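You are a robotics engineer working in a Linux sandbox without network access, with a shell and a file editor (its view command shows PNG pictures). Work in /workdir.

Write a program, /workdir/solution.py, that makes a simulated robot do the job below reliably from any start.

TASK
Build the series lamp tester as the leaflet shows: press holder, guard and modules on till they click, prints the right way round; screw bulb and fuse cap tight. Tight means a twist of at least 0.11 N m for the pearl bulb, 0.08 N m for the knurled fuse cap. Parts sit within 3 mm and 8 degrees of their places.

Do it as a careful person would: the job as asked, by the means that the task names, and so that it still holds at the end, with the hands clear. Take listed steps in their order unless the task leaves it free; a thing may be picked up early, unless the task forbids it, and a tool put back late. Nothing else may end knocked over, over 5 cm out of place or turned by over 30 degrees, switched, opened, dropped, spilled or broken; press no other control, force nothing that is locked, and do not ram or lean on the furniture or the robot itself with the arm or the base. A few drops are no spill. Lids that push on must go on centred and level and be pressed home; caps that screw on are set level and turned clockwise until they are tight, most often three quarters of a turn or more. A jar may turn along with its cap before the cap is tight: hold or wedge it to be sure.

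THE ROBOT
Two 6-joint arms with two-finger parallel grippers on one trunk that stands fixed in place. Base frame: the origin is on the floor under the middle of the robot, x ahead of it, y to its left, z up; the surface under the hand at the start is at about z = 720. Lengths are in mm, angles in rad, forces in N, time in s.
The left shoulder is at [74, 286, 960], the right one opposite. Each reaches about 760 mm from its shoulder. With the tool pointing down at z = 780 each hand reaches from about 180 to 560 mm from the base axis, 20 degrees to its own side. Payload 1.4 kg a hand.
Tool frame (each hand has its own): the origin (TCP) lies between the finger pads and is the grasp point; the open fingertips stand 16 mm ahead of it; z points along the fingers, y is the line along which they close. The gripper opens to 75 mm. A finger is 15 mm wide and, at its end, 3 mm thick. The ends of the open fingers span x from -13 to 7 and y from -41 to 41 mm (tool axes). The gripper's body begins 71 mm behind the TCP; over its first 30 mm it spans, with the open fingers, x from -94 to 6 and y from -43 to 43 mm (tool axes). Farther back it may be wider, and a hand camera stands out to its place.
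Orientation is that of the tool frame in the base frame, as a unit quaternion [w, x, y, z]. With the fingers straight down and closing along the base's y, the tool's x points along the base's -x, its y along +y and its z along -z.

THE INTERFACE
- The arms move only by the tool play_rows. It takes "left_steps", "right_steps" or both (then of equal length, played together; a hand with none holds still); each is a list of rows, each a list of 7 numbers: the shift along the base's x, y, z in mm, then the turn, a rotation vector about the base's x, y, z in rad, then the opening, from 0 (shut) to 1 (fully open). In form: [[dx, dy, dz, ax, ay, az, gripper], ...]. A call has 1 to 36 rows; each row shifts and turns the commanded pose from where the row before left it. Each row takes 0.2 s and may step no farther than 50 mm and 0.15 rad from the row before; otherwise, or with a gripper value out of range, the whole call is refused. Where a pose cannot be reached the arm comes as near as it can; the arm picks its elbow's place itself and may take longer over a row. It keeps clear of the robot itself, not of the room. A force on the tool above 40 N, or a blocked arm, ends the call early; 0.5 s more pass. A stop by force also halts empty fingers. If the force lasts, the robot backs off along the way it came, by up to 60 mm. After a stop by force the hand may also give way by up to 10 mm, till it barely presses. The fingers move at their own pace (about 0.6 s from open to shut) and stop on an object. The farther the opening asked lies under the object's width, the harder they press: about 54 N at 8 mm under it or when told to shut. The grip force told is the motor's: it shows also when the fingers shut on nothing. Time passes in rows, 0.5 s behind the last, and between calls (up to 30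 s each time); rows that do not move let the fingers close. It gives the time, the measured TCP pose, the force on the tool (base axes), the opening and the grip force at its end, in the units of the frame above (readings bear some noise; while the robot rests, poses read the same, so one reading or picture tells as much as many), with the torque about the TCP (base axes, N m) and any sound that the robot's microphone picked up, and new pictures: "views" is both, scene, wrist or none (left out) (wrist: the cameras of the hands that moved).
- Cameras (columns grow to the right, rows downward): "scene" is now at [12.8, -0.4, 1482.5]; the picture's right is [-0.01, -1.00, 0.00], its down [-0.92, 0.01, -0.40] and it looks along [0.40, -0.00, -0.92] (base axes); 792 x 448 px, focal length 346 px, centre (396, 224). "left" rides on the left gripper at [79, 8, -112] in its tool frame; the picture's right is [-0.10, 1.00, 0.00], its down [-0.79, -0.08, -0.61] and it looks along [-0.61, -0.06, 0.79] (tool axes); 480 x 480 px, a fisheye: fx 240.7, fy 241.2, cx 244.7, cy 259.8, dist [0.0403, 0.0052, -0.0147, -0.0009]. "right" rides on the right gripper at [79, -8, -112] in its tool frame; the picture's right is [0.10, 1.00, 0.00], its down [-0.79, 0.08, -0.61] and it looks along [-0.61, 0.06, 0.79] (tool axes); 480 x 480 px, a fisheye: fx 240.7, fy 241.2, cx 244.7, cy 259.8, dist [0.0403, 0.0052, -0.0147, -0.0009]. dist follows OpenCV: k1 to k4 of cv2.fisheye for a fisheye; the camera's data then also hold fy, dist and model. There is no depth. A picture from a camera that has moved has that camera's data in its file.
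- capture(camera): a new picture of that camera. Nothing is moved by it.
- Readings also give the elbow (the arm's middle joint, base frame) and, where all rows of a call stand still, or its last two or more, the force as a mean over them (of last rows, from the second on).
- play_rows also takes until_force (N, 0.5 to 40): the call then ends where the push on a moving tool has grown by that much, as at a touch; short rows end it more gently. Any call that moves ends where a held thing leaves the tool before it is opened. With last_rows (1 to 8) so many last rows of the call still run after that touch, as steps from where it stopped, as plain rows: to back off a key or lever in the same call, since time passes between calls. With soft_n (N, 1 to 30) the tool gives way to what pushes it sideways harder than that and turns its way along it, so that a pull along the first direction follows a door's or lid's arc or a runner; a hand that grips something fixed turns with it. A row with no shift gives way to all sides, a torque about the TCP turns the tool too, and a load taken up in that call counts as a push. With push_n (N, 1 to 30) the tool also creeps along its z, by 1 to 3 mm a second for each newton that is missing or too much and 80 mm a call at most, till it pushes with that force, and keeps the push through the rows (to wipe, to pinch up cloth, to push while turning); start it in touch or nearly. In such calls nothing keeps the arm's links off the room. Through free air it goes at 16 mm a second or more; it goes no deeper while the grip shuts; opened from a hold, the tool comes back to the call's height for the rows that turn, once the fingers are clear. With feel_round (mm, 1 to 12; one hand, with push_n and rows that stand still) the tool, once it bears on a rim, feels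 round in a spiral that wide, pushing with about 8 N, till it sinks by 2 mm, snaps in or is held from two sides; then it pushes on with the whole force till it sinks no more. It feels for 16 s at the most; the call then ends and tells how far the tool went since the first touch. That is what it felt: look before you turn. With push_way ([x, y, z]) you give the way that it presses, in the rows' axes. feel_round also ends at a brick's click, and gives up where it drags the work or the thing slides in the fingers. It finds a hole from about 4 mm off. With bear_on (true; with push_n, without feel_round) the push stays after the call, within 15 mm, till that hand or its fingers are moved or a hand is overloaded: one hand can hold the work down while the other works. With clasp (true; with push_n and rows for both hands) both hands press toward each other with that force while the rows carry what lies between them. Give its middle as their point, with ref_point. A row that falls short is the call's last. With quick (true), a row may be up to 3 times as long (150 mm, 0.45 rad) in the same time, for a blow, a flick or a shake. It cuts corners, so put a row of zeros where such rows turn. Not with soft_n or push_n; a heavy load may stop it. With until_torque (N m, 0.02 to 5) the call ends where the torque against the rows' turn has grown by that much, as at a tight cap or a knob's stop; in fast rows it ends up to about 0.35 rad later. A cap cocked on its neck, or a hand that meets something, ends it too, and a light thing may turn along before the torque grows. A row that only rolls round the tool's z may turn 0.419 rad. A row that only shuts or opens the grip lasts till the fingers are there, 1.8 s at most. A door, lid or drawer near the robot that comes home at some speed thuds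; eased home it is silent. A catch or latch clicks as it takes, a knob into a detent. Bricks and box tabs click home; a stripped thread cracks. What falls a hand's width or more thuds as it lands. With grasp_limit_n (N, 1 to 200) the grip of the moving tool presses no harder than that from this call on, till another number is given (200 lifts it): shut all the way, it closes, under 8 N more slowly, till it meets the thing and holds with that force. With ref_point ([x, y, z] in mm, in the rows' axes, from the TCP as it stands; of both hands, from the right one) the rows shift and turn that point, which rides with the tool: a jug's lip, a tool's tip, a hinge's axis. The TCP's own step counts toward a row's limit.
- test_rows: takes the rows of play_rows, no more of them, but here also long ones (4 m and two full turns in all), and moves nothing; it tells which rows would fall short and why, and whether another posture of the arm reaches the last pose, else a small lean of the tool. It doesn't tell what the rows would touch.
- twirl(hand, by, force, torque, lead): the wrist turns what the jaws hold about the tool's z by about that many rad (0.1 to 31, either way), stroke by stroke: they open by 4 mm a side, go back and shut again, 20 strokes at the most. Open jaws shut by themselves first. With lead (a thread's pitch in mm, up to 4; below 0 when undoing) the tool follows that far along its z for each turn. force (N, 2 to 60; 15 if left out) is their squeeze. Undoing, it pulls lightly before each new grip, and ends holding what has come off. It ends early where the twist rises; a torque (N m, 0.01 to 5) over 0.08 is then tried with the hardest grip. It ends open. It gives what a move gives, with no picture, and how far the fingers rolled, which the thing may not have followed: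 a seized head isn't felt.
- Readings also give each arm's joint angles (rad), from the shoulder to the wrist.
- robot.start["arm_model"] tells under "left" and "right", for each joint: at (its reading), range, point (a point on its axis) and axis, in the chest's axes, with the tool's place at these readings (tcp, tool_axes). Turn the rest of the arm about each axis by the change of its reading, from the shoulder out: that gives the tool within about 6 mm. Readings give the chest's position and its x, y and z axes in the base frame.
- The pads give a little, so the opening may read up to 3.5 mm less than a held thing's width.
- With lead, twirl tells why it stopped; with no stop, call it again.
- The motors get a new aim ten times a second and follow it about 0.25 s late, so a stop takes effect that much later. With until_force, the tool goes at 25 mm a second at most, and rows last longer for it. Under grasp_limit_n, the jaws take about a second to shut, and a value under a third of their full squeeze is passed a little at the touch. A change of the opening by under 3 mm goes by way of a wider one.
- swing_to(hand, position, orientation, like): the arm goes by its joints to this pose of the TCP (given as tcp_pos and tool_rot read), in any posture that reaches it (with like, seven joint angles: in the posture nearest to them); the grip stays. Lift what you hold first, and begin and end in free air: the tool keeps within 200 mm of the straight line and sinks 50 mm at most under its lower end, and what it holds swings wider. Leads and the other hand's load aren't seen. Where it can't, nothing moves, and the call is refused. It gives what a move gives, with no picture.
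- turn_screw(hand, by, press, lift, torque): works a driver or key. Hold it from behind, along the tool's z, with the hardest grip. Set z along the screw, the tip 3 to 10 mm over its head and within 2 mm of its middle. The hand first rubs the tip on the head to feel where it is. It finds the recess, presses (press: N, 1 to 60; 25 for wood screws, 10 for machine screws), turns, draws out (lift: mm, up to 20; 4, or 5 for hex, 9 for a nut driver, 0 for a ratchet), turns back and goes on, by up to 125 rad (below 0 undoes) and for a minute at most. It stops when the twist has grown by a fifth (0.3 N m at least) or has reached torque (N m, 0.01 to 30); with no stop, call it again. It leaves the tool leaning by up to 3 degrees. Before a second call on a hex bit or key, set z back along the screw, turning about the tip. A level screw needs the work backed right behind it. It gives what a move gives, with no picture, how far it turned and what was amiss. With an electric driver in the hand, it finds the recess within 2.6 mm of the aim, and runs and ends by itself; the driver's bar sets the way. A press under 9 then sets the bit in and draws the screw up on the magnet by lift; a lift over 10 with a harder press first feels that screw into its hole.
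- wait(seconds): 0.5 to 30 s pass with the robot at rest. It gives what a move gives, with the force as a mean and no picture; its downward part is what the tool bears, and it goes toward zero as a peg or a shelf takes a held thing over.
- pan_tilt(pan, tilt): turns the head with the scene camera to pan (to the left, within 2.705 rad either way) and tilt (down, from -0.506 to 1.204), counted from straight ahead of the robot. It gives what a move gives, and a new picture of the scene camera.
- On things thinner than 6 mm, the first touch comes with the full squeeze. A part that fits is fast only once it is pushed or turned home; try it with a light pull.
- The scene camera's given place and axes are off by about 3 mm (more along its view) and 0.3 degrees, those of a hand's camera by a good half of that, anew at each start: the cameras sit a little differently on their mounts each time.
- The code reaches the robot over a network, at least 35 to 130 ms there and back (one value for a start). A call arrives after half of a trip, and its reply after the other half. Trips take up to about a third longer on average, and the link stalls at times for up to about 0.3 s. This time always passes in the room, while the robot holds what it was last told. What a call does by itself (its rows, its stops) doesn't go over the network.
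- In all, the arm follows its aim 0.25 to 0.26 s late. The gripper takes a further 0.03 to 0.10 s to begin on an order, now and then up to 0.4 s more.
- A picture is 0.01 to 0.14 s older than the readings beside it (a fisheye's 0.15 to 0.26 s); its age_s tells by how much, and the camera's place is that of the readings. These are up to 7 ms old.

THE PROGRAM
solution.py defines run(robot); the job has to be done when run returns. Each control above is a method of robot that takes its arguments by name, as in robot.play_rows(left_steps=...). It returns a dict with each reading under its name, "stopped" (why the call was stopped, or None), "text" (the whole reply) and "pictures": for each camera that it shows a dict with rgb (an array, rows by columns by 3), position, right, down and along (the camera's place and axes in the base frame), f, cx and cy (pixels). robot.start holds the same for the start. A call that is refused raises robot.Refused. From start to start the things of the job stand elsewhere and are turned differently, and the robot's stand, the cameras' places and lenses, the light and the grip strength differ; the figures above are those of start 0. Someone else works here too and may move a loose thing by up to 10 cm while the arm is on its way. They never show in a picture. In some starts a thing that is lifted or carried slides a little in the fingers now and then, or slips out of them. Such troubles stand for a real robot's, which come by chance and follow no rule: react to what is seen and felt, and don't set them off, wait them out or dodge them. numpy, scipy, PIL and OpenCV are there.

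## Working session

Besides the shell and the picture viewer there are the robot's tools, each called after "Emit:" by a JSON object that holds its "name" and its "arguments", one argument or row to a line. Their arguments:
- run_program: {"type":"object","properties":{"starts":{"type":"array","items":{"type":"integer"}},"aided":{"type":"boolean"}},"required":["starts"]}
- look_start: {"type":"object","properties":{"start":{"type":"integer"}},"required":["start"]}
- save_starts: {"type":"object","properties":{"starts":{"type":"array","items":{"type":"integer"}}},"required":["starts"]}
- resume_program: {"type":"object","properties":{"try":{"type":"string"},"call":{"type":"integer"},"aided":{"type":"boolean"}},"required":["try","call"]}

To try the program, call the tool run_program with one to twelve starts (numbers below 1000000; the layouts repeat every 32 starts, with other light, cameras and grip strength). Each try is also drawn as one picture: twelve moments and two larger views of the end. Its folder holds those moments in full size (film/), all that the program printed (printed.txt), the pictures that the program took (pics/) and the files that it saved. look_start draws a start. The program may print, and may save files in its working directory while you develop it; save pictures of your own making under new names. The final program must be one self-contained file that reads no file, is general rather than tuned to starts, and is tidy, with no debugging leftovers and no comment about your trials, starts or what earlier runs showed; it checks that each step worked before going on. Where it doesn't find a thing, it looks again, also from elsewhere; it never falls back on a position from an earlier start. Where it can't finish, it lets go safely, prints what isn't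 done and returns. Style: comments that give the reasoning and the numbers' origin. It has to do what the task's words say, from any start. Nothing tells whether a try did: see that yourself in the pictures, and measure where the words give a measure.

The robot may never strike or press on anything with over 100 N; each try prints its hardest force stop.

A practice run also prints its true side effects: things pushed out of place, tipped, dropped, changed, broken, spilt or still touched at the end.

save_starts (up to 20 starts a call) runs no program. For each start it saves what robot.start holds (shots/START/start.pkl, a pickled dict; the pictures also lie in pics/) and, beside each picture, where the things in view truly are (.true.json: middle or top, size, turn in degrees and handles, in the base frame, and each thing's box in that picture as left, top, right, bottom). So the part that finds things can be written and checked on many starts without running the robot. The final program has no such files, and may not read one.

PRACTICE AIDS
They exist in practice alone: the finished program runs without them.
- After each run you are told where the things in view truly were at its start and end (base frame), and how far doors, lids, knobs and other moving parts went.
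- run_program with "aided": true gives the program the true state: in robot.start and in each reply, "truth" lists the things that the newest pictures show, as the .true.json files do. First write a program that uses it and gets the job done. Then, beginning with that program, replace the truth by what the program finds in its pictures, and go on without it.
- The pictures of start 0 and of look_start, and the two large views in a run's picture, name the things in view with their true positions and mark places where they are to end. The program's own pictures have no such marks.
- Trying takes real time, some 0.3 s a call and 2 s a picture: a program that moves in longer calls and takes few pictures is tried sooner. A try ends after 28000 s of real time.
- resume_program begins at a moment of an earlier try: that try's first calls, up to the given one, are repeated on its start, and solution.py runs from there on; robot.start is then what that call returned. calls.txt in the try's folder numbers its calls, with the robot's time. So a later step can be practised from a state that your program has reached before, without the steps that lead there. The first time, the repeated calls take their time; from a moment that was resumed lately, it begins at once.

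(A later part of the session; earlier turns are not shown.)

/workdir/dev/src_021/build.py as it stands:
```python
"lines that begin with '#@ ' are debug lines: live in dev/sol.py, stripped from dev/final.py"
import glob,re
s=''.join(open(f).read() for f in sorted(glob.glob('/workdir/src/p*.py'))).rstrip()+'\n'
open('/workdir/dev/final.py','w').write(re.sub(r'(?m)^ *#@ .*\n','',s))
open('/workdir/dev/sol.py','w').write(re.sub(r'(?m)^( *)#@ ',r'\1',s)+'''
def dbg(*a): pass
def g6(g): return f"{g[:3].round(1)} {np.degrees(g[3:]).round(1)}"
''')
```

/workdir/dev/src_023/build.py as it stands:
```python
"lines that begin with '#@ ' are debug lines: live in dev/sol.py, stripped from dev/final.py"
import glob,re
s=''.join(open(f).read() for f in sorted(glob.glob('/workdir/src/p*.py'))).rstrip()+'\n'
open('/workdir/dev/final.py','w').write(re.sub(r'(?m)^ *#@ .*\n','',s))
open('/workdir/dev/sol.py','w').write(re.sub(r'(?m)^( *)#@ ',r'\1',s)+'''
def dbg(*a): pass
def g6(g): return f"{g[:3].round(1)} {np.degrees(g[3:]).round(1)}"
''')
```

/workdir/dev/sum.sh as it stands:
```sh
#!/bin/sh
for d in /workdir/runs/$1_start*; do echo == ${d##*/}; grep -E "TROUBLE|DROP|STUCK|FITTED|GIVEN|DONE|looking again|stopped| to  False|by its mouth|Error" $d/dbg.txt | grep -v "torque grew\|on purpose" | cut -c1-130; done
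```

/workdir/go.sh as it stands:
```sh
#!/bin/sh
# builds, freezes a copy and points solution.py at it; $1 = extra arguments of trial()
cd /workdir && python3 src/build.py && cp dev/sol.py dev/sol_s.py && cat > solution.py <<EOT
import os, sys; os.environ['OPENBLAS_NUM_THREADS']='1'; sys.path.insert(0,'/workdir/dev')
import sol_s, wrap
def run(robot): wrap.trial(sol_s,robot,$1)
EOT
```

```bash
cd /workdir; cat src/p8*.py
```

```text
# ----------------------------------------------------------------------------------- the job

# For the left hand (x, y, yaw, tilt): between them these views cover its half of the table twice.
OUTLOOKS = ((370, 390, .4, 0), (550, 350, 0, .3), (520, 120, -.3, .3), (370, 90, 0, 0))
CLOSE_LOOK = 55     # this far over a grip, the fingertips are 20 mm or more over any part
SURE = .1           # from close by, parts score 0.2 to 0.7 and clutter up to 0.07


class Job:
    def __init__(self, robot):
        self.bench = Bench()
        self.arms = [Arm(robot, hand, self.bench.rig) for hand in SIDE]
        self.planner = Planner(self.bench, self.arms)
        self.out = list(self.arms)          # the arms that are not parked
        self.surveys = 0
        self.taken_at = None                # the pose at which the held part was picked up
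        self.fast = None                    # the last part that clicked or came tight

    @property
    def carrier(self):
        return next((arm for arm in self.arms if arm.part), None)

    def park(self, but=None):
        for arm in [arm for arm in self.out if arm is not but]:
            arm.move(*self.planner.route(arm, tool((300, 400 * SIDE[arm.hand], 960))))
            self.out.remove(arm)

    def travel(self, arm, goal):
        """Only one arm at a time is out, so they never meet."""
        self.park(but=arm)
        self.out = [arm]
        arm.move(*self.planner.route(arm, goal))

    def look(self, arm):
        """A picture, and the case's pose in it if that shows."""
        self.bench.rig.age(arm.hand)
        view = arm.look()
        masked = view.without(arm.load, 6)
        case = self.bench.track(masked, 'case', .15)
        view.camera = masked.camera
        return view, case

    def survey(self, wanted):
        """Finds everything anew.  From the second time on, the wanted part may have tumbled."""
        bench, views = self.bench, []
        shift = rot(Z * 2.4 * self.surveys) @ X * 25 * (self.surveys > 0)       # other views each time
        for arm in self.arms:
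            side = SIDE[arm.hand]
            for x, y, yaw, tilt in OUTLOOKS:
                outlook = tool(shift + (x, y * side, 930), yaw * side, tilt)
                self.travel(arm, arm.raised(outlook, 50 if arm.part else 0))
                bench.rig.age(arm.hand)
                views.append(arm.look().without(arm.load, 6))
        self.park()
        self.surveys += 1
        entered, bench.entered, bench.loose = bench.entered, {}, {}
        bench.find_landmarks(views)
        bench.entered = entered
        if 'case' not in bench.found:
            raise Trouble('the case is not to be seen')
        # Big parts come first, so that their edges are not taken for small ones.
        for part in sorted(PARTS, key=lambda part: -np.ptp(hull(part.shape), axis=0).prod()):
            if part not in bench.fitted + list(entered) + [arm.part for arm in self.arms]:
                sure, T = bench.search(views, part, tumbled=part is wanted and self.surveys > 1)
                #@ dbg('survey', part, T, f'{sure:.2f}')
                if sure > .6 * SURE and not bench.at_mouth(part, T):
                    bench.loose[part] = T
                elif part is wanted and self.surveys > 1:       # its mouth hides much of it, so that takes a close look
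                    bench.entered[part] = part.start

    def vantage(self, arm, part, grip):
        """The lowest pose over the grip from which the camera sees the part well over what stands before it."""
        T = self.bench.loose[part]
        for height in range(CLOSE_LOOK, 200, 30):
            above = arm.raised(T @ grip, height)
            if not hidden(self.planner.obstacles(part), carry(T, part.middle), (above @ mount(arm.hand))[:3, 3] - 20 * Z):
                break
        return above

    def approach(self, part):
        """Brings a hand over the part and finds it there, or within the 10 cm by which it may have been moved."""
        bench = self.bench
        if part not in bench.loose:
            raise Trouble(f'the {part.name} is not to be seen')
        arm, grip, width = self.planner.pick(part)
        for _ in range(5):
            expected, looker = bench.loose[part], arm
            arm.opening = OPEN
            self.travel(arm, self.vantage(arm, part, grip))
            view, _ = self.look(arm)
            sure, T = bench.search([view], part, not upright(expected), expected)
            #@ dbg('close', part, T, f'{sure:.2f}')
            if sure < SURE:
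                bench.let_down.append((part, expected[:3, 3]))
                self.planner.failed.append(arm.pose)
                raise Trouble(f'the {part.name} is not where it was')
            bench.loose[part] = bench.turn_right(view, part, T) if part.light and upright(T) else T
            #@ part.light and dbg('print', part, bench.loose[part], f'{bench.contrast(view, part, bench.loose[part]):.2f}')
            arm, grip, width = self.planner.pick(part)
            if arm is looker and alike(arm.pose, self.vantage(arm, part, grip), (20, 20, 45), .3):
                return arm, grip, width
        raise Trouble(f'the {part.name} cannot be pinned down')

    def grasp(self, arm, part, width, squeeze):
        arm.set_fingers(0, grasp_limit_n=squeeze)
        #@ dbg('width', None, None, arm.hand, arm.width, 'tilt', round(np.degrees(np.arccos(-arm.pose[2, 2]))))
        if not -4.5 < arm.width - width < 2:                # the pads give by up to 3.5 mm
            arm.set_fingers(width + SPARE)
            self.planner.failed.append(arm.pose)
            raise Trouble(f'the fingers did not close on the {part.name}')

    def withdraw(self, arm):
        arm.move(up(arm.pose, 8), arm.raised(arm.pose, CLOSE_LOOK), pace=.6)

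    def back_off(self, arm, reason):
        print(f'{reason}; looking again')
        self.planner.failed.append(arm.pose)
        self.withdraw(arm)

    def fetch(self, part):
        """Picks the part up, if a last look shows it between the fingers."""
        bench = self.bench
        arm, grip, width = self.approach(part)
        T = bench.loose[part]
        arm.opening = width + SPARE
        arm.move(arm.raised(T @ grip, CLOSE_LOOK))
        arm.move(up(T @ grip, 10), T @ grip, pace=.5, free=False)
        if gap(arm.pose, T @ grip)[2] > 9:
            return self.back_off(arm, f'a finger came down on something beside the {part.name}')
        view, scenery = arm.look(), bench.fixtures() + bench.parts(but=part)
        tilt = .01 if T[2, 2] > .999 else .04
        found = fit(view, part.shape, T, doubt([2, 2, 1.2, tilt, tilt, .03]), scenery=scenery, spacing=2)
        if found.count < 15:                # something hides it, so the look from above has to do
            found = Fit(T, 1)
        elif found.score < .65:             # a finger may have pushed it
            starts = [pose(shift) @ T for shift in grid((-5, 0, 5), (-5, 0, 5)).reshape(-1, 3)]
            pushed = best_fit(view, part.shape, T, doubt([5, 5, 1.2, tilt, tilt, .2]), starts, scenery)
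            found = pushed if pushed.score > found.score + .1 else found
        #@ dbg('at', part, found.pose, f'{found.score:.2f}/{found.count} moved {g6(gap(found.pose, T))} arm off {g6(gap(arm.pose, found.pose @ grip))}')
        # Before a wall of its own colour it scores low from any side; in the end the fingers must tell.
        if found.score < .55 - .1 * len(self.planner.failed):
            return self.back_off(arm, f'the {part.name} is not between the fingers')
        arm.land(found.pose @ grip, 1.8)
        held = inv(arm.pose) @ found.pose
        self.grasp(arm, part, width, part.squeeze)
        arm.part, arm.held, arm.gripped = part, held, arm.width
        self.taken_at = found.pose
        del bench.loose[part]
        arm.move(up(arm.pose, bench.rise(part, found.pose)), pace=.4)

    def inspect(self, arm, view, touched=False):
        """Measures how the held part sits in the fingers.  Returns the line of sight.

        A picture tells little along that line, so there the old figure stands unless the part has clearly slid.
        """
        guess, shape = arm.pose @ arm.held, arm.part.shape
        scenery = self.bench.fixtures() if arm.part.over else ()        # the bulb hides some of the guard
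        # The rim of its dark hole would pass for its foot.
        view = view.without_edges(self.bench.shape('case'), self.bench.rig.landmark('case'), arm.load)
        sight = unit(guess[:3, 3] - view.camera[:3, 3])
        # A push on its foot swings it about the line between the pads.
        swing = np.r_[np.cross(arm.pose[:3, 1], guess[:3, 3] - carry(arm.pose, PAD_MIDDLE)), arm.pose[:3, 1]]
        cov = doubt([2, 2, 2, .012, .012, .015]) + np.outer(swing, swing) * (.04 if touched else .01) ** 2
        cov[:3, :3] -= np.outer(sight, sight) * (2 ** 2 - .3 ** 2)
        found = fit(view, shape, guess, cov, (5, 3, 2, 2), scenery=scenery, spacing=2)
        if found.score < .65:
            cov = doubt([4, 1, 4, .015, .015, .015], arm.pose[:3, :3]) + np.outer(swing, swing) * .15 ** 2
            starts = [up(nudge(guess, swing * angle), -drop) for drop in (0, 5, 10) for angle in (-.15, 0, .15)]
            slid = best_fit(view, shape, guess, cov, starts, scenery)
            found = slid if slid.score * slid.count > (found.score + .2) * found.count else found
        #@ dbg('in hand', None, None, f'{found.score:.2f}/{found.count} {g6(gap(found.pose, guess))}')
        if found.score < .4:
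            raise Trouble(f'the {arm.part.name} does not show in the fingers')
        arm.held = inv(arm.pose) @ found.pose
        return sight

    def let_go(self, arm):
        arm.push(0)
        arm.set_fingers(arm.gripped + SPARE)
        self.withdraw(arm)

    def set_down(self, arm, T):
        self.travel(arm, arm.raised(T @ inv(arm.held), arm.part.sunk + 25))
        with suppress(Trouble):             # if the picture shows nothing sure, the old figure has to do
            self.inspect(arm, self.look(arm)[0])
        goal = T @ inv(arm.held)
        arm.land(up(goal, 8), 3)
        arm.move(up(goal, -4), pace=.3, free=False)         # the soft arm makes a newton of those 4 mm
        self.bench.loose[arm.part] = T
        self.let_go(arm)

    def insert(self, arm, T):
        """Puts the held part into its mouth: it hovers 3 mm over that till a picture shows it in line, then goes down."""
        bench, part = self.bench, arm.part
        in_case = inv(bench.rig.landmark('case')) @ T
        hover, stuck, misses = part.mouth + part.over + 3, False, 0
        # The joints break free one after the other, so a hand that sets off downward swerves outward by some 0.7 mm.
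        allowance = .7 * unit((shoulder(arm.hand) - T[:3, 3]) * [1, 1, 0])
        self.travel(arm, arm.raised(T @ inv(arm.held), hover + 22))
        for attempt in range(30):
            view, case = self.look(arm)
            if case is None:
                raise Trouble('the case is not where it was')
            sight = self.inspect(arm, view, stuck)
            # If it keeps missing, the error is likely where the picture is blind: toward or away from the camera.
            seat = pose(unit(sight * [1, 1, 0]) * (0, 0, 1.5, -1.5, 3, -3)[misses]) @ case @ in_case
            offset = gap(arm.pose @ arm.held, seat)
            #@ dbg('STUCK' if stuck else 'offset', part, arm.pose @ arm.held, g6(offset))
            if stuck and -4 < offset[2] - part.mouth < 6 and np.linalg.norm(offset[3:5]) < .05:
                # It stands on the rim, and that tells how far along the line of sight it is.
                arm.held = inv(arm.pose) @ pose(sight * (part.mouth - offset[2]) / sight[2]) @ arm.pose @ arm.held
                offset[2] = part.mouth
            goal = seat @ inv(arm.held)
            if stuck:
                arm.push(0)
                arm.move(up(arm.pose, 10), pace=.5, free=False)
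                hover, stuck, misses = min(hover, max(offset[2], part.mouth) + 3), False, misses + 1
                allowance = np.clip(allowance - offset[:3], -4, 4) * [.5, .5, 0]        # half of this swerve
                if misses == 6:
                    break
            elif abs(offset[2] - hover) < 3 and np.all(abs(offset[:2] - allowance[:2]) < part.play + attempt / 40):
                stuck = not self.go_in(arm, goal)
                if not stuck:
                    return
                continue
            arm.land(pose(allowance) @ up(goal, hover), .6 * part.play)
        raise Trouble(f'the {part.name} does not go into its mouth')

    def go_in(self, arm, goal):
        """Lowers the part into its mouth, and tells whether it went in.  On the rim it is shaken under a light push."""
        def below(height):
            #@ dbg('went', None, None, g6(gap(arm.pose, goal)))
            return arm.clicked or gap(arm.pose, goal)[2] < height
        part, arm.clicked = arm.part, False
        arm.move(up(goal, part.mouth - 10), pace=.3, free=False)
        for force in (2.5, 4):
            if not below(part.mouth - 4):
                arm.shake(up(goal, part.mouth), force)
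        if not below(part.mouth - 4):
            return False
        if not arm.clicked:
            arm.move(up(goal, part.start - 3), pace=.3, free=False)
        # A thread's mouth is wide, but a part that is left on it 2 mm off its middle tips over.
        for _ in range(4 if part.thread else 0):
            #@ below(0)
            arm.shake(up(goal, part.start), 2)
            if alike(arm.pose @ arm.held, up(goal, part.start) @ arm.held, (1, 1, 3), .1):
                break
        return below(max(part.mouth - 7, part.mouth / 2))

    def press_home(self, arm):
        """The catches take some 12 N.  At 35 N the robot would stop by itself."""
        for force in (8, 14, 20):
            if not arm.clicked:
                arm.push(force)
                #@ dbg('push', None, None, force, arm.clicked, arm.pose[2, 3].round(1))
        return arm.clicked

    def deliver(self, arm):
        bench, part = self.bench, arm.part
        T, seated = self.planner.destination(arm, self.taken_at)
        #@ dbg('to', None, None, seated, T[:3, 3].round(), T[2, :3].round(1))
        if not seated:
            return self.set_down(arm, T)
        try:
            self.insert(arm, T)
            if part.press and self.press_home(arm):
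                self.fast = part
        except Trouble:
            if not arm.part and bench.at_mouth(part, arm.pose @ arm.held):      # it slipped right over its mouth
                bench.entered[part] = part.start
            raise
        bench.entered[part] = part.start
        self.let_go(arm)
        self.check(arm, part)

    def check(self, arm, part):
        """Measures how deep the part sits in its mouth.  If it is home and fast, it counts as fitted."""
        bench = self.bench
        view, case = self.look(arm)
        if case is None:
            raise Trouble('the case is not where it was')
        del bench.entered[part]
        height = bench.depth(view, part, case @ pose(part.seat))
        if height is None:
            sure, T = bench.search([view], part, True, bench.seat(part))
            #@ dbg('close', part, T, f'{sure:.2f} by its mouth')
            if sure < SURE:
                raise Trouble(f'the {part.name} is not in its mouth')
            if part.thread and np.hypot(*(carry(T, part.middle) - bench.seat(part)[:3, 3])[:2]) < 9:
                bench.entered[part] = part.start        # it has only tipped a little; the strokes set it straight
            else:
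                bench.loose[part] = T
        elif height < 2 and (self.fast is part or not (part.press or part.thread)):
            bench.fitted.append(part)
        else:
            bench.entered[part] = height

    def visit(self, part, steps):
        """Brings the best hand for a stroke over a part that is in its mouth, and checks on it."""
        arm, grip, width, angles = self.planner.stroke(part, steps)
        arm.opening = width + SPARE
        self.travel(arm, arm.raised(self.bench.seat(part) @ turn(Z * angles[0]) @ grip, CLOSE_LOOK + self.bench.entered[part]))
        self.check(arm, part)
        return arm, grip, width, angles

    def press(self, part):
        """Presses a part that is in its mouth home, with the fingertips on its rim."""
        arm, grip, width, angles = self.visit(part, 0)
        if not (part.press and part in self.bench.entered):
            return
        goal = up(self.bench.seat(part) @ turn(Z * angles[0]) @ grip, self.bench.entered[part] + part.press[0] - part.holds[0][0])
        arm.set_fingers(width - part.press[1])
        arm.land(up(goal, 4), .8)
        arm.clicked = False
        arm.move(up(goal, -4), pace=.3, free=False)
        self.press_home(arm)
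        self.fast = part                    # it clicked, or was pressed so firmly that it must have done so before
        arm.push(0)
        arm.move(up(arm.pose, 8), arm.raised(arm.pose, 40), pace=.6)
        arm.set_fingers(width + SPARE)
        self.check(arm, part)

    def screw(self, part):
        """Turns the part clockwise about the upright, stroke by stroke, till a fresh grip soon meets the twist."""
        bench = self.bench
        pitch, turns, twist, squeeze = part.thread
        arm, grip, width, angles = self.visit(part, 7)
        if part not in bench.entered:
            return
        seat, height = bench.seat(part), bench.entered[part]

        def arc(angles, height):
            return arm.solve(np.array([up(seat, height) @ turn(Z * angle) @ grip for angle in angles]))
        arm.move(*(up(seat, height + rise) @ turn(Z * angles[0]) @ grip for rise in (10, 0)), pace=.5)
        for _ in range(int((turns + 1.5) * 2 * np.pi / np.ptp(angles))):
            self.grasp(arm, part, width, squeeze)
            before = arm.pose
            ran_free = arm.follow(arc(angles[1:], height - 2), free=False, until_torque=twist)
            turned = -yaw_of(arm.pose @ inv(before))
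            #@ dbg('stroke', part, None, ran_free, round(turned, 2), 'of', np.ptp(angles).round(2), 'h', round(height, 1), 'w', arm.width, arm.reading[arm.hand + '_grip_force'], arm.reading[arm.hand + '_ft_torque'])
            arm.set_fingers(width + SPARE)
            if not ran_free and turned < .5:
                self.fast = part
                break
            height = max(0, height - pitch * turned / 2 / np.pi)
            arm.follow(arc(angles[angles > angles[0] - max(turned, .1)][::-1], height))
        self.withdraw(arm)
        self.check(arm, part)
        if self.fast is not part and bench.entered.get(part, 0) > part.start - 2:
            bench.loose[part] = up(seat, bench.entered.pop(part))       # the thread has not taken it: set it on anew

    def install(self, part):
        """Takes the next step for the part, whatever state it is in, till it is fitted."""
        for _ in range(12):
            if self.carrier:
                self.deliver(self.carrier)
            elif part not in self.bench.entered:
                self.fetch(part)
            elif part.thread:
                self.screw(part)
            else:
                self.press(part)
            if part in self.bench.fitted:
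                return
        raise Trouble(f'the {part.name} does not get home')

    def build(self):
        """Fits the parts in the leaflet's order.  After any trouble it surveys the table again."""
        for part in PARTS:
            self.planner.failed = []
            for attempt in range(8):
                try:
                    if attempt or not self.surveys:
                        self.survey(part)
                    if attempt > 1 and self.carrier:        # this grip has failed twice: take it afresh
                        self.set_down(self.carrier, self.planner.destination(self.carrier, self.taken_at, home=False)[0])
                    self.install(part)
                    print(f'the {part.name} is fitted')
                    break
                except Trouble as trouble:
                    print(f'{trouble}; looking again')
            else:
                return

    def finish(self):
        """Puts back what a hand still holds, and takes both hands clear."""
        with suppress(Trouble):
            if self.carrier:
                self.set_down(self.carrier, self.taken_at)
        with suppress(Trouble):
            self.park()
        missing = [part.name for part in PARTS if part not in self.bench.fitted]
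        print(f'not done: {", ".join(missing)}' if missing else 'the lamp tester is built')


def run(robot):
    job = Job(robot)
    job.build()
    job.finish()
```

```bash
cd /workdir; ./go.sh ""; cat solution.py
```

```text
import os, sys; os.environ['OPENBLAS_NUM_THREADS']='1'; sys.path.insert(0,'/workdir/dev')
import sol_s, wrap
def run(robot): wrap.trial(sol_s,robot,)
```

Emit:
{"name": "run_program", "arguments": {
  "starts": [273,274,276,277,278,279,280,281],
  "aided": true
}}

```text
start 273: the program ran to its end; ended at 885 s after 362 calls; force stops 0; side effects: none; picture: runs/026_start273/film.png
truly, at the start (base frame, mm): beige fuse middle [393.0, -192.0, 739.0], turned -81.0 degrees; voltmeter middle [513.0, -259.0, 753.0], turned -81.0 degrees; switch module middle [495.0, -180.0, 754.0], turned -81.0 degrees; outlet module middle [420.0, -279.0, 751.0], turned -81.0 degrees; lamp holder middle [409.0, 433.0, 773.0], turned -93.0 degrees; pearl bulb middle [486.0, 229.0, 757.0], turned -139.0 degrees; bulb guard middle [497.0, 388.0, 794.0], turned -93.0 degrees; tester case middle [465.0, 0.0, 750.0], turned -90.0 degrees; module pad middle [458.0, -232.0, 728.0], turned -81.0 degrees; lamp parts pad middle [452.0, 391.0, 732.0], turned -93.0 degrees
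truly, at the end (base frame, mm): voltmeter middle [495.0, -22.0, 765.0], turned -90.0 degrees; switch module middle [432.0, 2.0, 766.0], turned -90.0 degrees; outlet module middle [432.0, -66.0, 764.0], turned -90.0 degrees; knurled fuse cap middle [498.0, -88.0, 785.0], turned 157.0 degrees; lamp holder middle [477.0, 68.0, 781.0], turned 12.0 degrees; pearl bulb middle [477.0, 68.0, 823.0], turned 44.0 degrees; bulb guard middle [477.0, 68.0, 826.0], turned 132.0 degrees; lamp parts pad middle [452.0, 391.0, 732.0], turned -93.0 degrees; module pad middle [458.0, -232.0, 728.0], turned -81.0 degrees
fitted 8

start 274: the program ran to its end; ended at 816 s after 321 calls; force stops 0; side effects: none; picture: runs/026_start274/film.png
truly, at the start (base frame, mm): voltmeter middle [396.0, -44.0, 737.0], turned -137.0 degrees; switch module middle [565.0, -205.0, 754.0], turned -90.0 degrees; outlet module middle [475.0, -290.0, 751.0], turned -90.0 degrees; knurled fuse cap middle [394.0, -180.0, 731.0], turned -34.0 degrees; lamp holder middle [475.0, 449.0, 773.0], turned -107.0 degrees; pearl bulb middle [486.0, 248.0, 757.0], turned -3.0 degrees; bulb guard middle [549.0, 384.0, 794.0], turned -107.0 degrees; module pad middle [520.0, -250.0, 728.0], turned -90.0 degrees; tester case middle [515.0, 0.0, 750.0], turned -90.0 degrees; lamp parts pad middle [506.0, 398.0, 732.0], turned -107.0 degrees
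truly, at the end (base frame, mm): voltmeter middle [545.0, -22.0, 765.0], turned -90.0 degrees; switch module middle [482.0, 2.0, 766.0], turned -90.0 degrees; outlet module middle [482.0, -66.0, 764.0], turned -90.0 degrees; knurled fuse cap middle [548.0, -88.0, 785.0], turned -87.0 degrees; lamp holder middle [527.0, 68.0, 781.0], turned -105.0 degrees; pearl bulb middle [527.0, 68.0, 823.0], turned -150.0 degrees; bulb guard middle [527.0, 68.0, 826.0], turned 116.0 degrees; lamp parts pad middle [506.0, 398.0, 732.0], turned -107.0 degrees; module pad middle [520.0, -250.0, 728.0], turned -90.0 degrees
fitted 8

start 276: the program ran to its end; ended at 883 s after 353 calls; force stops 0; side effects: none; picture: runs/026_start276/film.png
truly, at the start (base frame, mm): beige fuse middle [407.0, -197.0, 739.0], turned -89.0 degrees; voltmeter middle [573.0, -71.0, 737.0], turned 137.0 degrees; switch module middle [510.0, -201.0, 754.0], turned -89.0 degrees; outlet module middle [421.0, -287.0, 751.0], turned -89.0 degrees; knurled fuse cap middle [324.0, -157.0, 731.0], turned -142.0 degrees; lamp holder middle [397.0, 418.0, 773.0], turned -81.0 degrees; pearl bulb middle [545.0, 162.0, 757.0], turned 112.0 degrees; bulb guard middle [492.0, 393.0, 794.0], turned -81.0 degrees; module pad middle [465.0, -246.0, 728.0], turned -89.0 degrees; lamp parts pad middle [448.0, 386.0, 732.0], turned -81.0 degrees; tester case middle [465.0, 0.0, 750.0], turned -90.0 degrees
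truly, at the end (base frame, mm): voltmeter middle [495.0, -22.0, 765.0], turned -90.0 degrees; switch module middle [432.0, 2.0, 766.0], turned -91.0 degrees; outlet module middle [432.0, -66.0, 764.0], turned -90.0 degrees; knurled fuse cap middle [498.0, -88.0, 785.0], turned -86.0 degrees; lamp holder middle [477.0, 68.0, 781.0], turned -170.0 degrees; pearl bulb middle [477.0, 68.0, 823.0], turned -80.0 degrees; bulb guard middle [477.0, 68.0, 826.0], turned 144.0 degrees; lamp parts pad middle [448.0, 386.0, 732.0], turned -81.0 degrees; module pad middle [465.0, -246.0, 728.0], turned -89.0 degrees
fitted 8

start 277: the program ran to its end; ended at 813 s after 334 calls; force stops 0; side effects: none; picture: runs/026_start277/film.png
truly, at the start (base frame, mm): voltmeter middle [620.0, -6.0, 737.0], turned -63.0 degrees; switch module middle [490.0, -136.0, 754.0], turned -97.0 degrees; outlet module middle [391.0, -209.0, 751.0], turned -97.0 degrees; knurled fuse cap middle [369.0, 123.0, 731.0], turned 10.0 degrees; lamp holder middle [335.0, 460.0, 773.0], turned -63.0 degrees; pearl bulb middle [453.0, 274.0, 757.0], turned -115.0 degrees; bulb guard middle [433.0, 465.0, 794.0], turned -63.0 degrees; module pad middle [440.0, -175.0, 728.0], turned -97.0 degrees; tester case middle [465.0, 50.0, 750.0], turned -90.0 degrees; lamp parts pad middle [393.0, 445.0, 732.0], turned -63.0 degrees
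truly, at the end (base frame, mm): voltmeter middle [495.0, 28.0, 765.0], turned -90.0 degrees; switch module middle [432.0, 52.0, 766.0], turned -90.0 degrees; outlet module middle [432.0, -16.0, 764.0], turned -90.0 degrees; knurled fuse cap middle [498.0, -38.0, 785.0], turned 6.0 degrees; lamp holder middle [477.0, 118.0, 781.0], turned -33.0 degrees; pearl bulb middle [477.0, 118.0, 823.0], turned 99.0 degrees; bulb guard middle [477.0, 118.0, 826.0], turned 176.0 degrees; lamp parts pad middle [393.0, 445.0, 732.0], turned -63.0 degrees; module pad middle [440.0, -175.0, 728.0], turned -97.0 degrees; tester case middle [465.0, 50.0, 750.0], turned -90.0 degrees
fitted 8

start 278: the program ran to its end; ended at 757 s after 295 calls; force stops 0; side effects: none; picture: runs/026_start278/film.png
truly, at the start (base frame, mm): beige fuse middle [403.0, -154.0, 739.0], turned -78.0 degrees; voltmeter middle [526.0, -215.0, 753.0], turned -78.0 degrees; switch module middle [504.0, -138.0, 754.0], turned -78.0 degrees; outlet module middle [324.0, -224.0, 735.0], turned -107.0 degrees; knurled fuse cap middle [571.0, 1.0, 731.0], turned 46.0 degrees; lamp holder middle [367.0, 484.0, 773.0], turned -114.0 degrees; pearl bulb middle [358.0, 235.0, 757.0], turned -150.0 degrees; bulb guard middle [433.0, 410.0, 794.0], turned -114.0 degrees; module pad middle [470.0, -191.0, 728.0], turned -78.0 degrees; tester case middle [465.0, 50.0, 750.0], turned -90.0 degrees; lamp parts pad middle [392.0, 429.0, 732.0], turned -114.0 degrees; lamp tester leaflet middle [760.0, -63.0, 853.0], turned -102.0 degrees
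truly, at the end (base frame, mm): voltmeter middle [495.0, 28.0, 765.0], turned -90.0 degrees; switch module middle [432.0, 52.0, 766.0], turned -90.0 degrees; outlet module middle [431.0, -16.0, 764.0], turned -90.0 degrees; knurled fuse cap middle [497.0, -38.0, 785.0], turned -12.0 degrees; lamp holder middle [477.0, 118.0, 781.0], turned -115.0 degrees; pearl bulb middle [477.0, 118.0, 823.0], turned 111.0 degrees; bulb guard middle [477.0, 118.0, 826.0], turned 109.0 degrees; lamp parts pad middle [392.0, 429.0, 732.0], turned -114.0 degrees; module pad middle [470.0, -191.0, 728.0], turned -78.0 degrees; tester case middle [465.0, 50.0, 750.0], turned -90.0 degrees
fitted 8

start 279: the program ran to its end; ended at 788 s after 319 calls; force stops 0; side effects: none; picture: runs/026_start279/film.png
truly, at the start (base frame, mm): voltmeter middle [524.0, -301.0, 753.0], turned -90.0 degrees; switch module middle [519.0, -221.0, 754.0], turned -90.0 degrees; outlet module middle [429.0, -306.0, 751.0], turned -90.0 degrees; knurled fuse cap middle [335.0, -206.0, 731.0], turned -62.0 degrees; lamp holder middle [443.0, 404.0, 773.0], turned -106.0 degrees; pearl bulb middle [486.0, 123.0, 757.0], turned -4.0 degrees; bulb guard middle [518.0, 340.0, 794.0], turned -106.0 degrees; module pad middle [474.0, -266.0, 728.0], turned -90.0 degrees; tester case middle [465.0, -50.0, 750.0], turned -90.0 degrees; lamp parts pad middle [475.0, 353.0, 732.0], turned -106.0 degrees
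truly, at the end (base frame, mm): voltmeter middle [495.0, -72.0, 765.0], turned -90.0 degrees; switch module middle [432.0, -48.0, 766.0], turned -91.0 degrees; outlet module middle [432.0, -116.0, 764.0], turned -90.0 degrees; knurled fuse cap middle [498.0, -138.0, 785.0], turned -105.0 degrees; lamp holder middle [477.0, 18.0, 781.0], turned 164.0 degrees; pearl bulb middle [477.0, 18.0, 823.0], turned -107.0 degrees; bulb guard middle [477.0, 18.0, 826.0], turned 134.0 degrees; lamp parts pad middle [475.0, 353.0, 732.0], turned -106.0 degrees; module pad middle [474.0, -266.0, 728.0], turned -90.0 degrees; tester case middle [465.0, -50.0, 750.0], turned -90.0 degrees
fitted 8

start 280: the program ran to its end; ended at 915 s after 357 calls; force stops 0; side effects: none; picture: runs/026_start280/film.png
truly, at the start (base frame, mm): beige fuse middle [414.0, -175.0, 739.0], turned -92.0 degrees; voltmeter middle [329.0, -108.0, 737.0], turned 54.0 degrees; switch module middle [517.0, -185.0, 754.0], turned -92.0 degrees; outlet module middle [318.0, -248.0, 735.0], turned 2.0 degrees; knurled fuse cap middle [348.0, -38.0, 731.0], turned -37.0 degrees; lamp holder middle [366.0, 414.0, 773.0], turned -76.0 degrees; pearl bulb middle [256.0, 192.0, 757.0], turned -115.0 degrees; bulb guard middle [463.0, 397.0, 794.0], turned -76.0 degrees; tester case middle [465.0, 0.0, 750.0], turned -90.0 degrees; module pad middle [470.0, -228.0, 728.0], turned -92.0 degrees; lamp parts pad middle [419.0, 386.0, 732.0], turned -76.0 degrees; lamp tester leaflet middle [710.0, 92.0, 853.0], turned -97.0 degrees
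truly, at the end (base frame, mm): voltmeter middle [495.0, -22.0, 765.0], turned -91.0 degrees; switch module middle [432.0, 2.0, 766.0], turned -91.0 degrees; outlet module middle [432.0, -66.0, 763.0], turned 90.0 degrees; knurled fuse cap middle [497.0, -88.0, 785.0], turned -96.0 degrees; lamp holder middle [477.0, 68.0, 781.0], turned 115.0 degrees; pearl bulb middle [477.0, 68.0, 823.0], turned -21.0 degrees; bulb guard middle [477.0, 68.0, 826.0], turned 134.0 degrees; lamp parts pad middle [419.0, 386.0, 732.0], turned -76.0 degrees; module pad middle [470.0, -228.0, 728.0], turned -92.0 degrees
fitted 8

start 281: the program ran to its end; ended at 758 s after 306 calls; force stops 0; side effects: none; picture: runs/026_start281/film.png
truly, at the start (base frame, mm): voltmeter middle [335.0, -171.0, 737.0], turned -155.0 degrees; switch module middle [521.0, -256.0, 754.0], turned -87.0 degrees; outlet module middle [435.0, -344.0, 751.0], turned -87.0 degrees; knurled fuse cap middle [465.0, -268.0, 747.0], turned -87.0 degrees; lamp holder middle [346.0, 268.0, 773.0], turned -92.0 degrees; pearl bulb middle [580.0, 131.0, 757.0], turned 51.0 degrees; bulb guard middle [435.0, 226.0, 794.0], turned -92.0 degrees; module pad middle [478.0, -302.0, 728.0], turned -87.0 degrees; tester case middle [465.0, -50.0, 750.0], turned -90.0 degrees; lamp parts pad middle [390.0, 227.0, 732.0], turned -92.0 degrees
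truly, at the end (base frame, mm): voltmeter middle [495.0, -72.0, 765.0], turned -90.0 degrees; switch module middle [432.0, -48.0, 766.0], turned -90.0 degrees; outlet module middle [432.0, -116.0, 763.0], turned -89.0 degrees; knurled fuse cap middle [498.0, -138.0, 785.0], turned -50.0 degrees; lamp holder middle [477.0, 18.0, 781.0], turned 0.0 degrees; pearl bulb middle [477.0, 18.0, 823.0], turned -127.0 degrees; bulb guard middle [477.0, 18.0, 826.0], turned 136.0 degrees; lamp parts pad middle [390.0, 227.0, 732.0], turned -92.0 degrees; module pad middle [478.0, -302.0, 728.0], turned -87.0 degrees; tester case middle [465.0, -50.0, 750.0], turned -90.0 degrees
fitted 8
```

```bash
cd /workdir; dev/sum.sh 026; ls runs/026_start280 runs/026_start280/pics | head -40
```

```text
== 026_start273
62 t161 STUCK voltmeter [-1.9  0.  21.4] [-0.1  0.3  0. ] | true [-3.  0. 22.] yaw 0 tilt 0
DONE 8 sim 885.4 wall 1097 cpu 81 MB 256
== 026_start274
149 t318 close fuse cap 0.29 by its mouth | err [-3.  -4.5  6. ] yaw 15 tilt 22/17
DONE 8 sim 816.2 wall 1040 cpu 88 MB 244
== 026_start276
244 t598 STUCK lamp holder [ 1.1 -2.2 18.5] [-0.5 -0.  -0.2] | true [ 1. -2. 17.] yaw -80 tilt 1
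DONE 8 sim 882.8 wall 1078 cpu 83 MB 256
== 026_start277
DONE 8 sim 813.2 wall 975 cpu 85 MB 256
== 026_start278
DONE 8 sim 756.7 wall 888 cpu 83 MB 249
== 026_start279
212 t511 STUCK lamp holder [ 1.2 -2.2 18.3] [-0.6 -0.2  0. ] | true [ 1. -2. 15.] yaw -106 tilt 3
DONE 8 sim 787.7 wall 1006 cpu 90 MB 253
== 026_start280
143 t328 close fuse 0.04 by its mouth | err [-100.4  -40.5  -38.2] yaw 136 tilt 0/0
the fuse is not in its mouth; looking again
DONE 8 sim 914.8 wall 1117 cpu 107 MB 303
== 026_start281
DONE 8 sim 757.5 wall 926 cpu 81 MB 252
runs/026_start280:
calls.txt
dbg.txt
film
film.png
log.pkl
pics
printed.txt
solution.py

runs/026_start280/pics:
000_left.json
000_left.png
000_right.json
000_right.png
000_scene.json
000_scene.png
002_left.json
002_left.png
004_right.json
004_right.png
008_left.json
008_left.png
011_left.json
011_left.png
013_left.json
013_left.png
016_left.json
016_left.png
020_right.json
020_right.png
022_right.json
022_right.png
025_right.json
025_right.png
027_right.json
027_right.png
032_right.json
032_right.png
035_right.json
```

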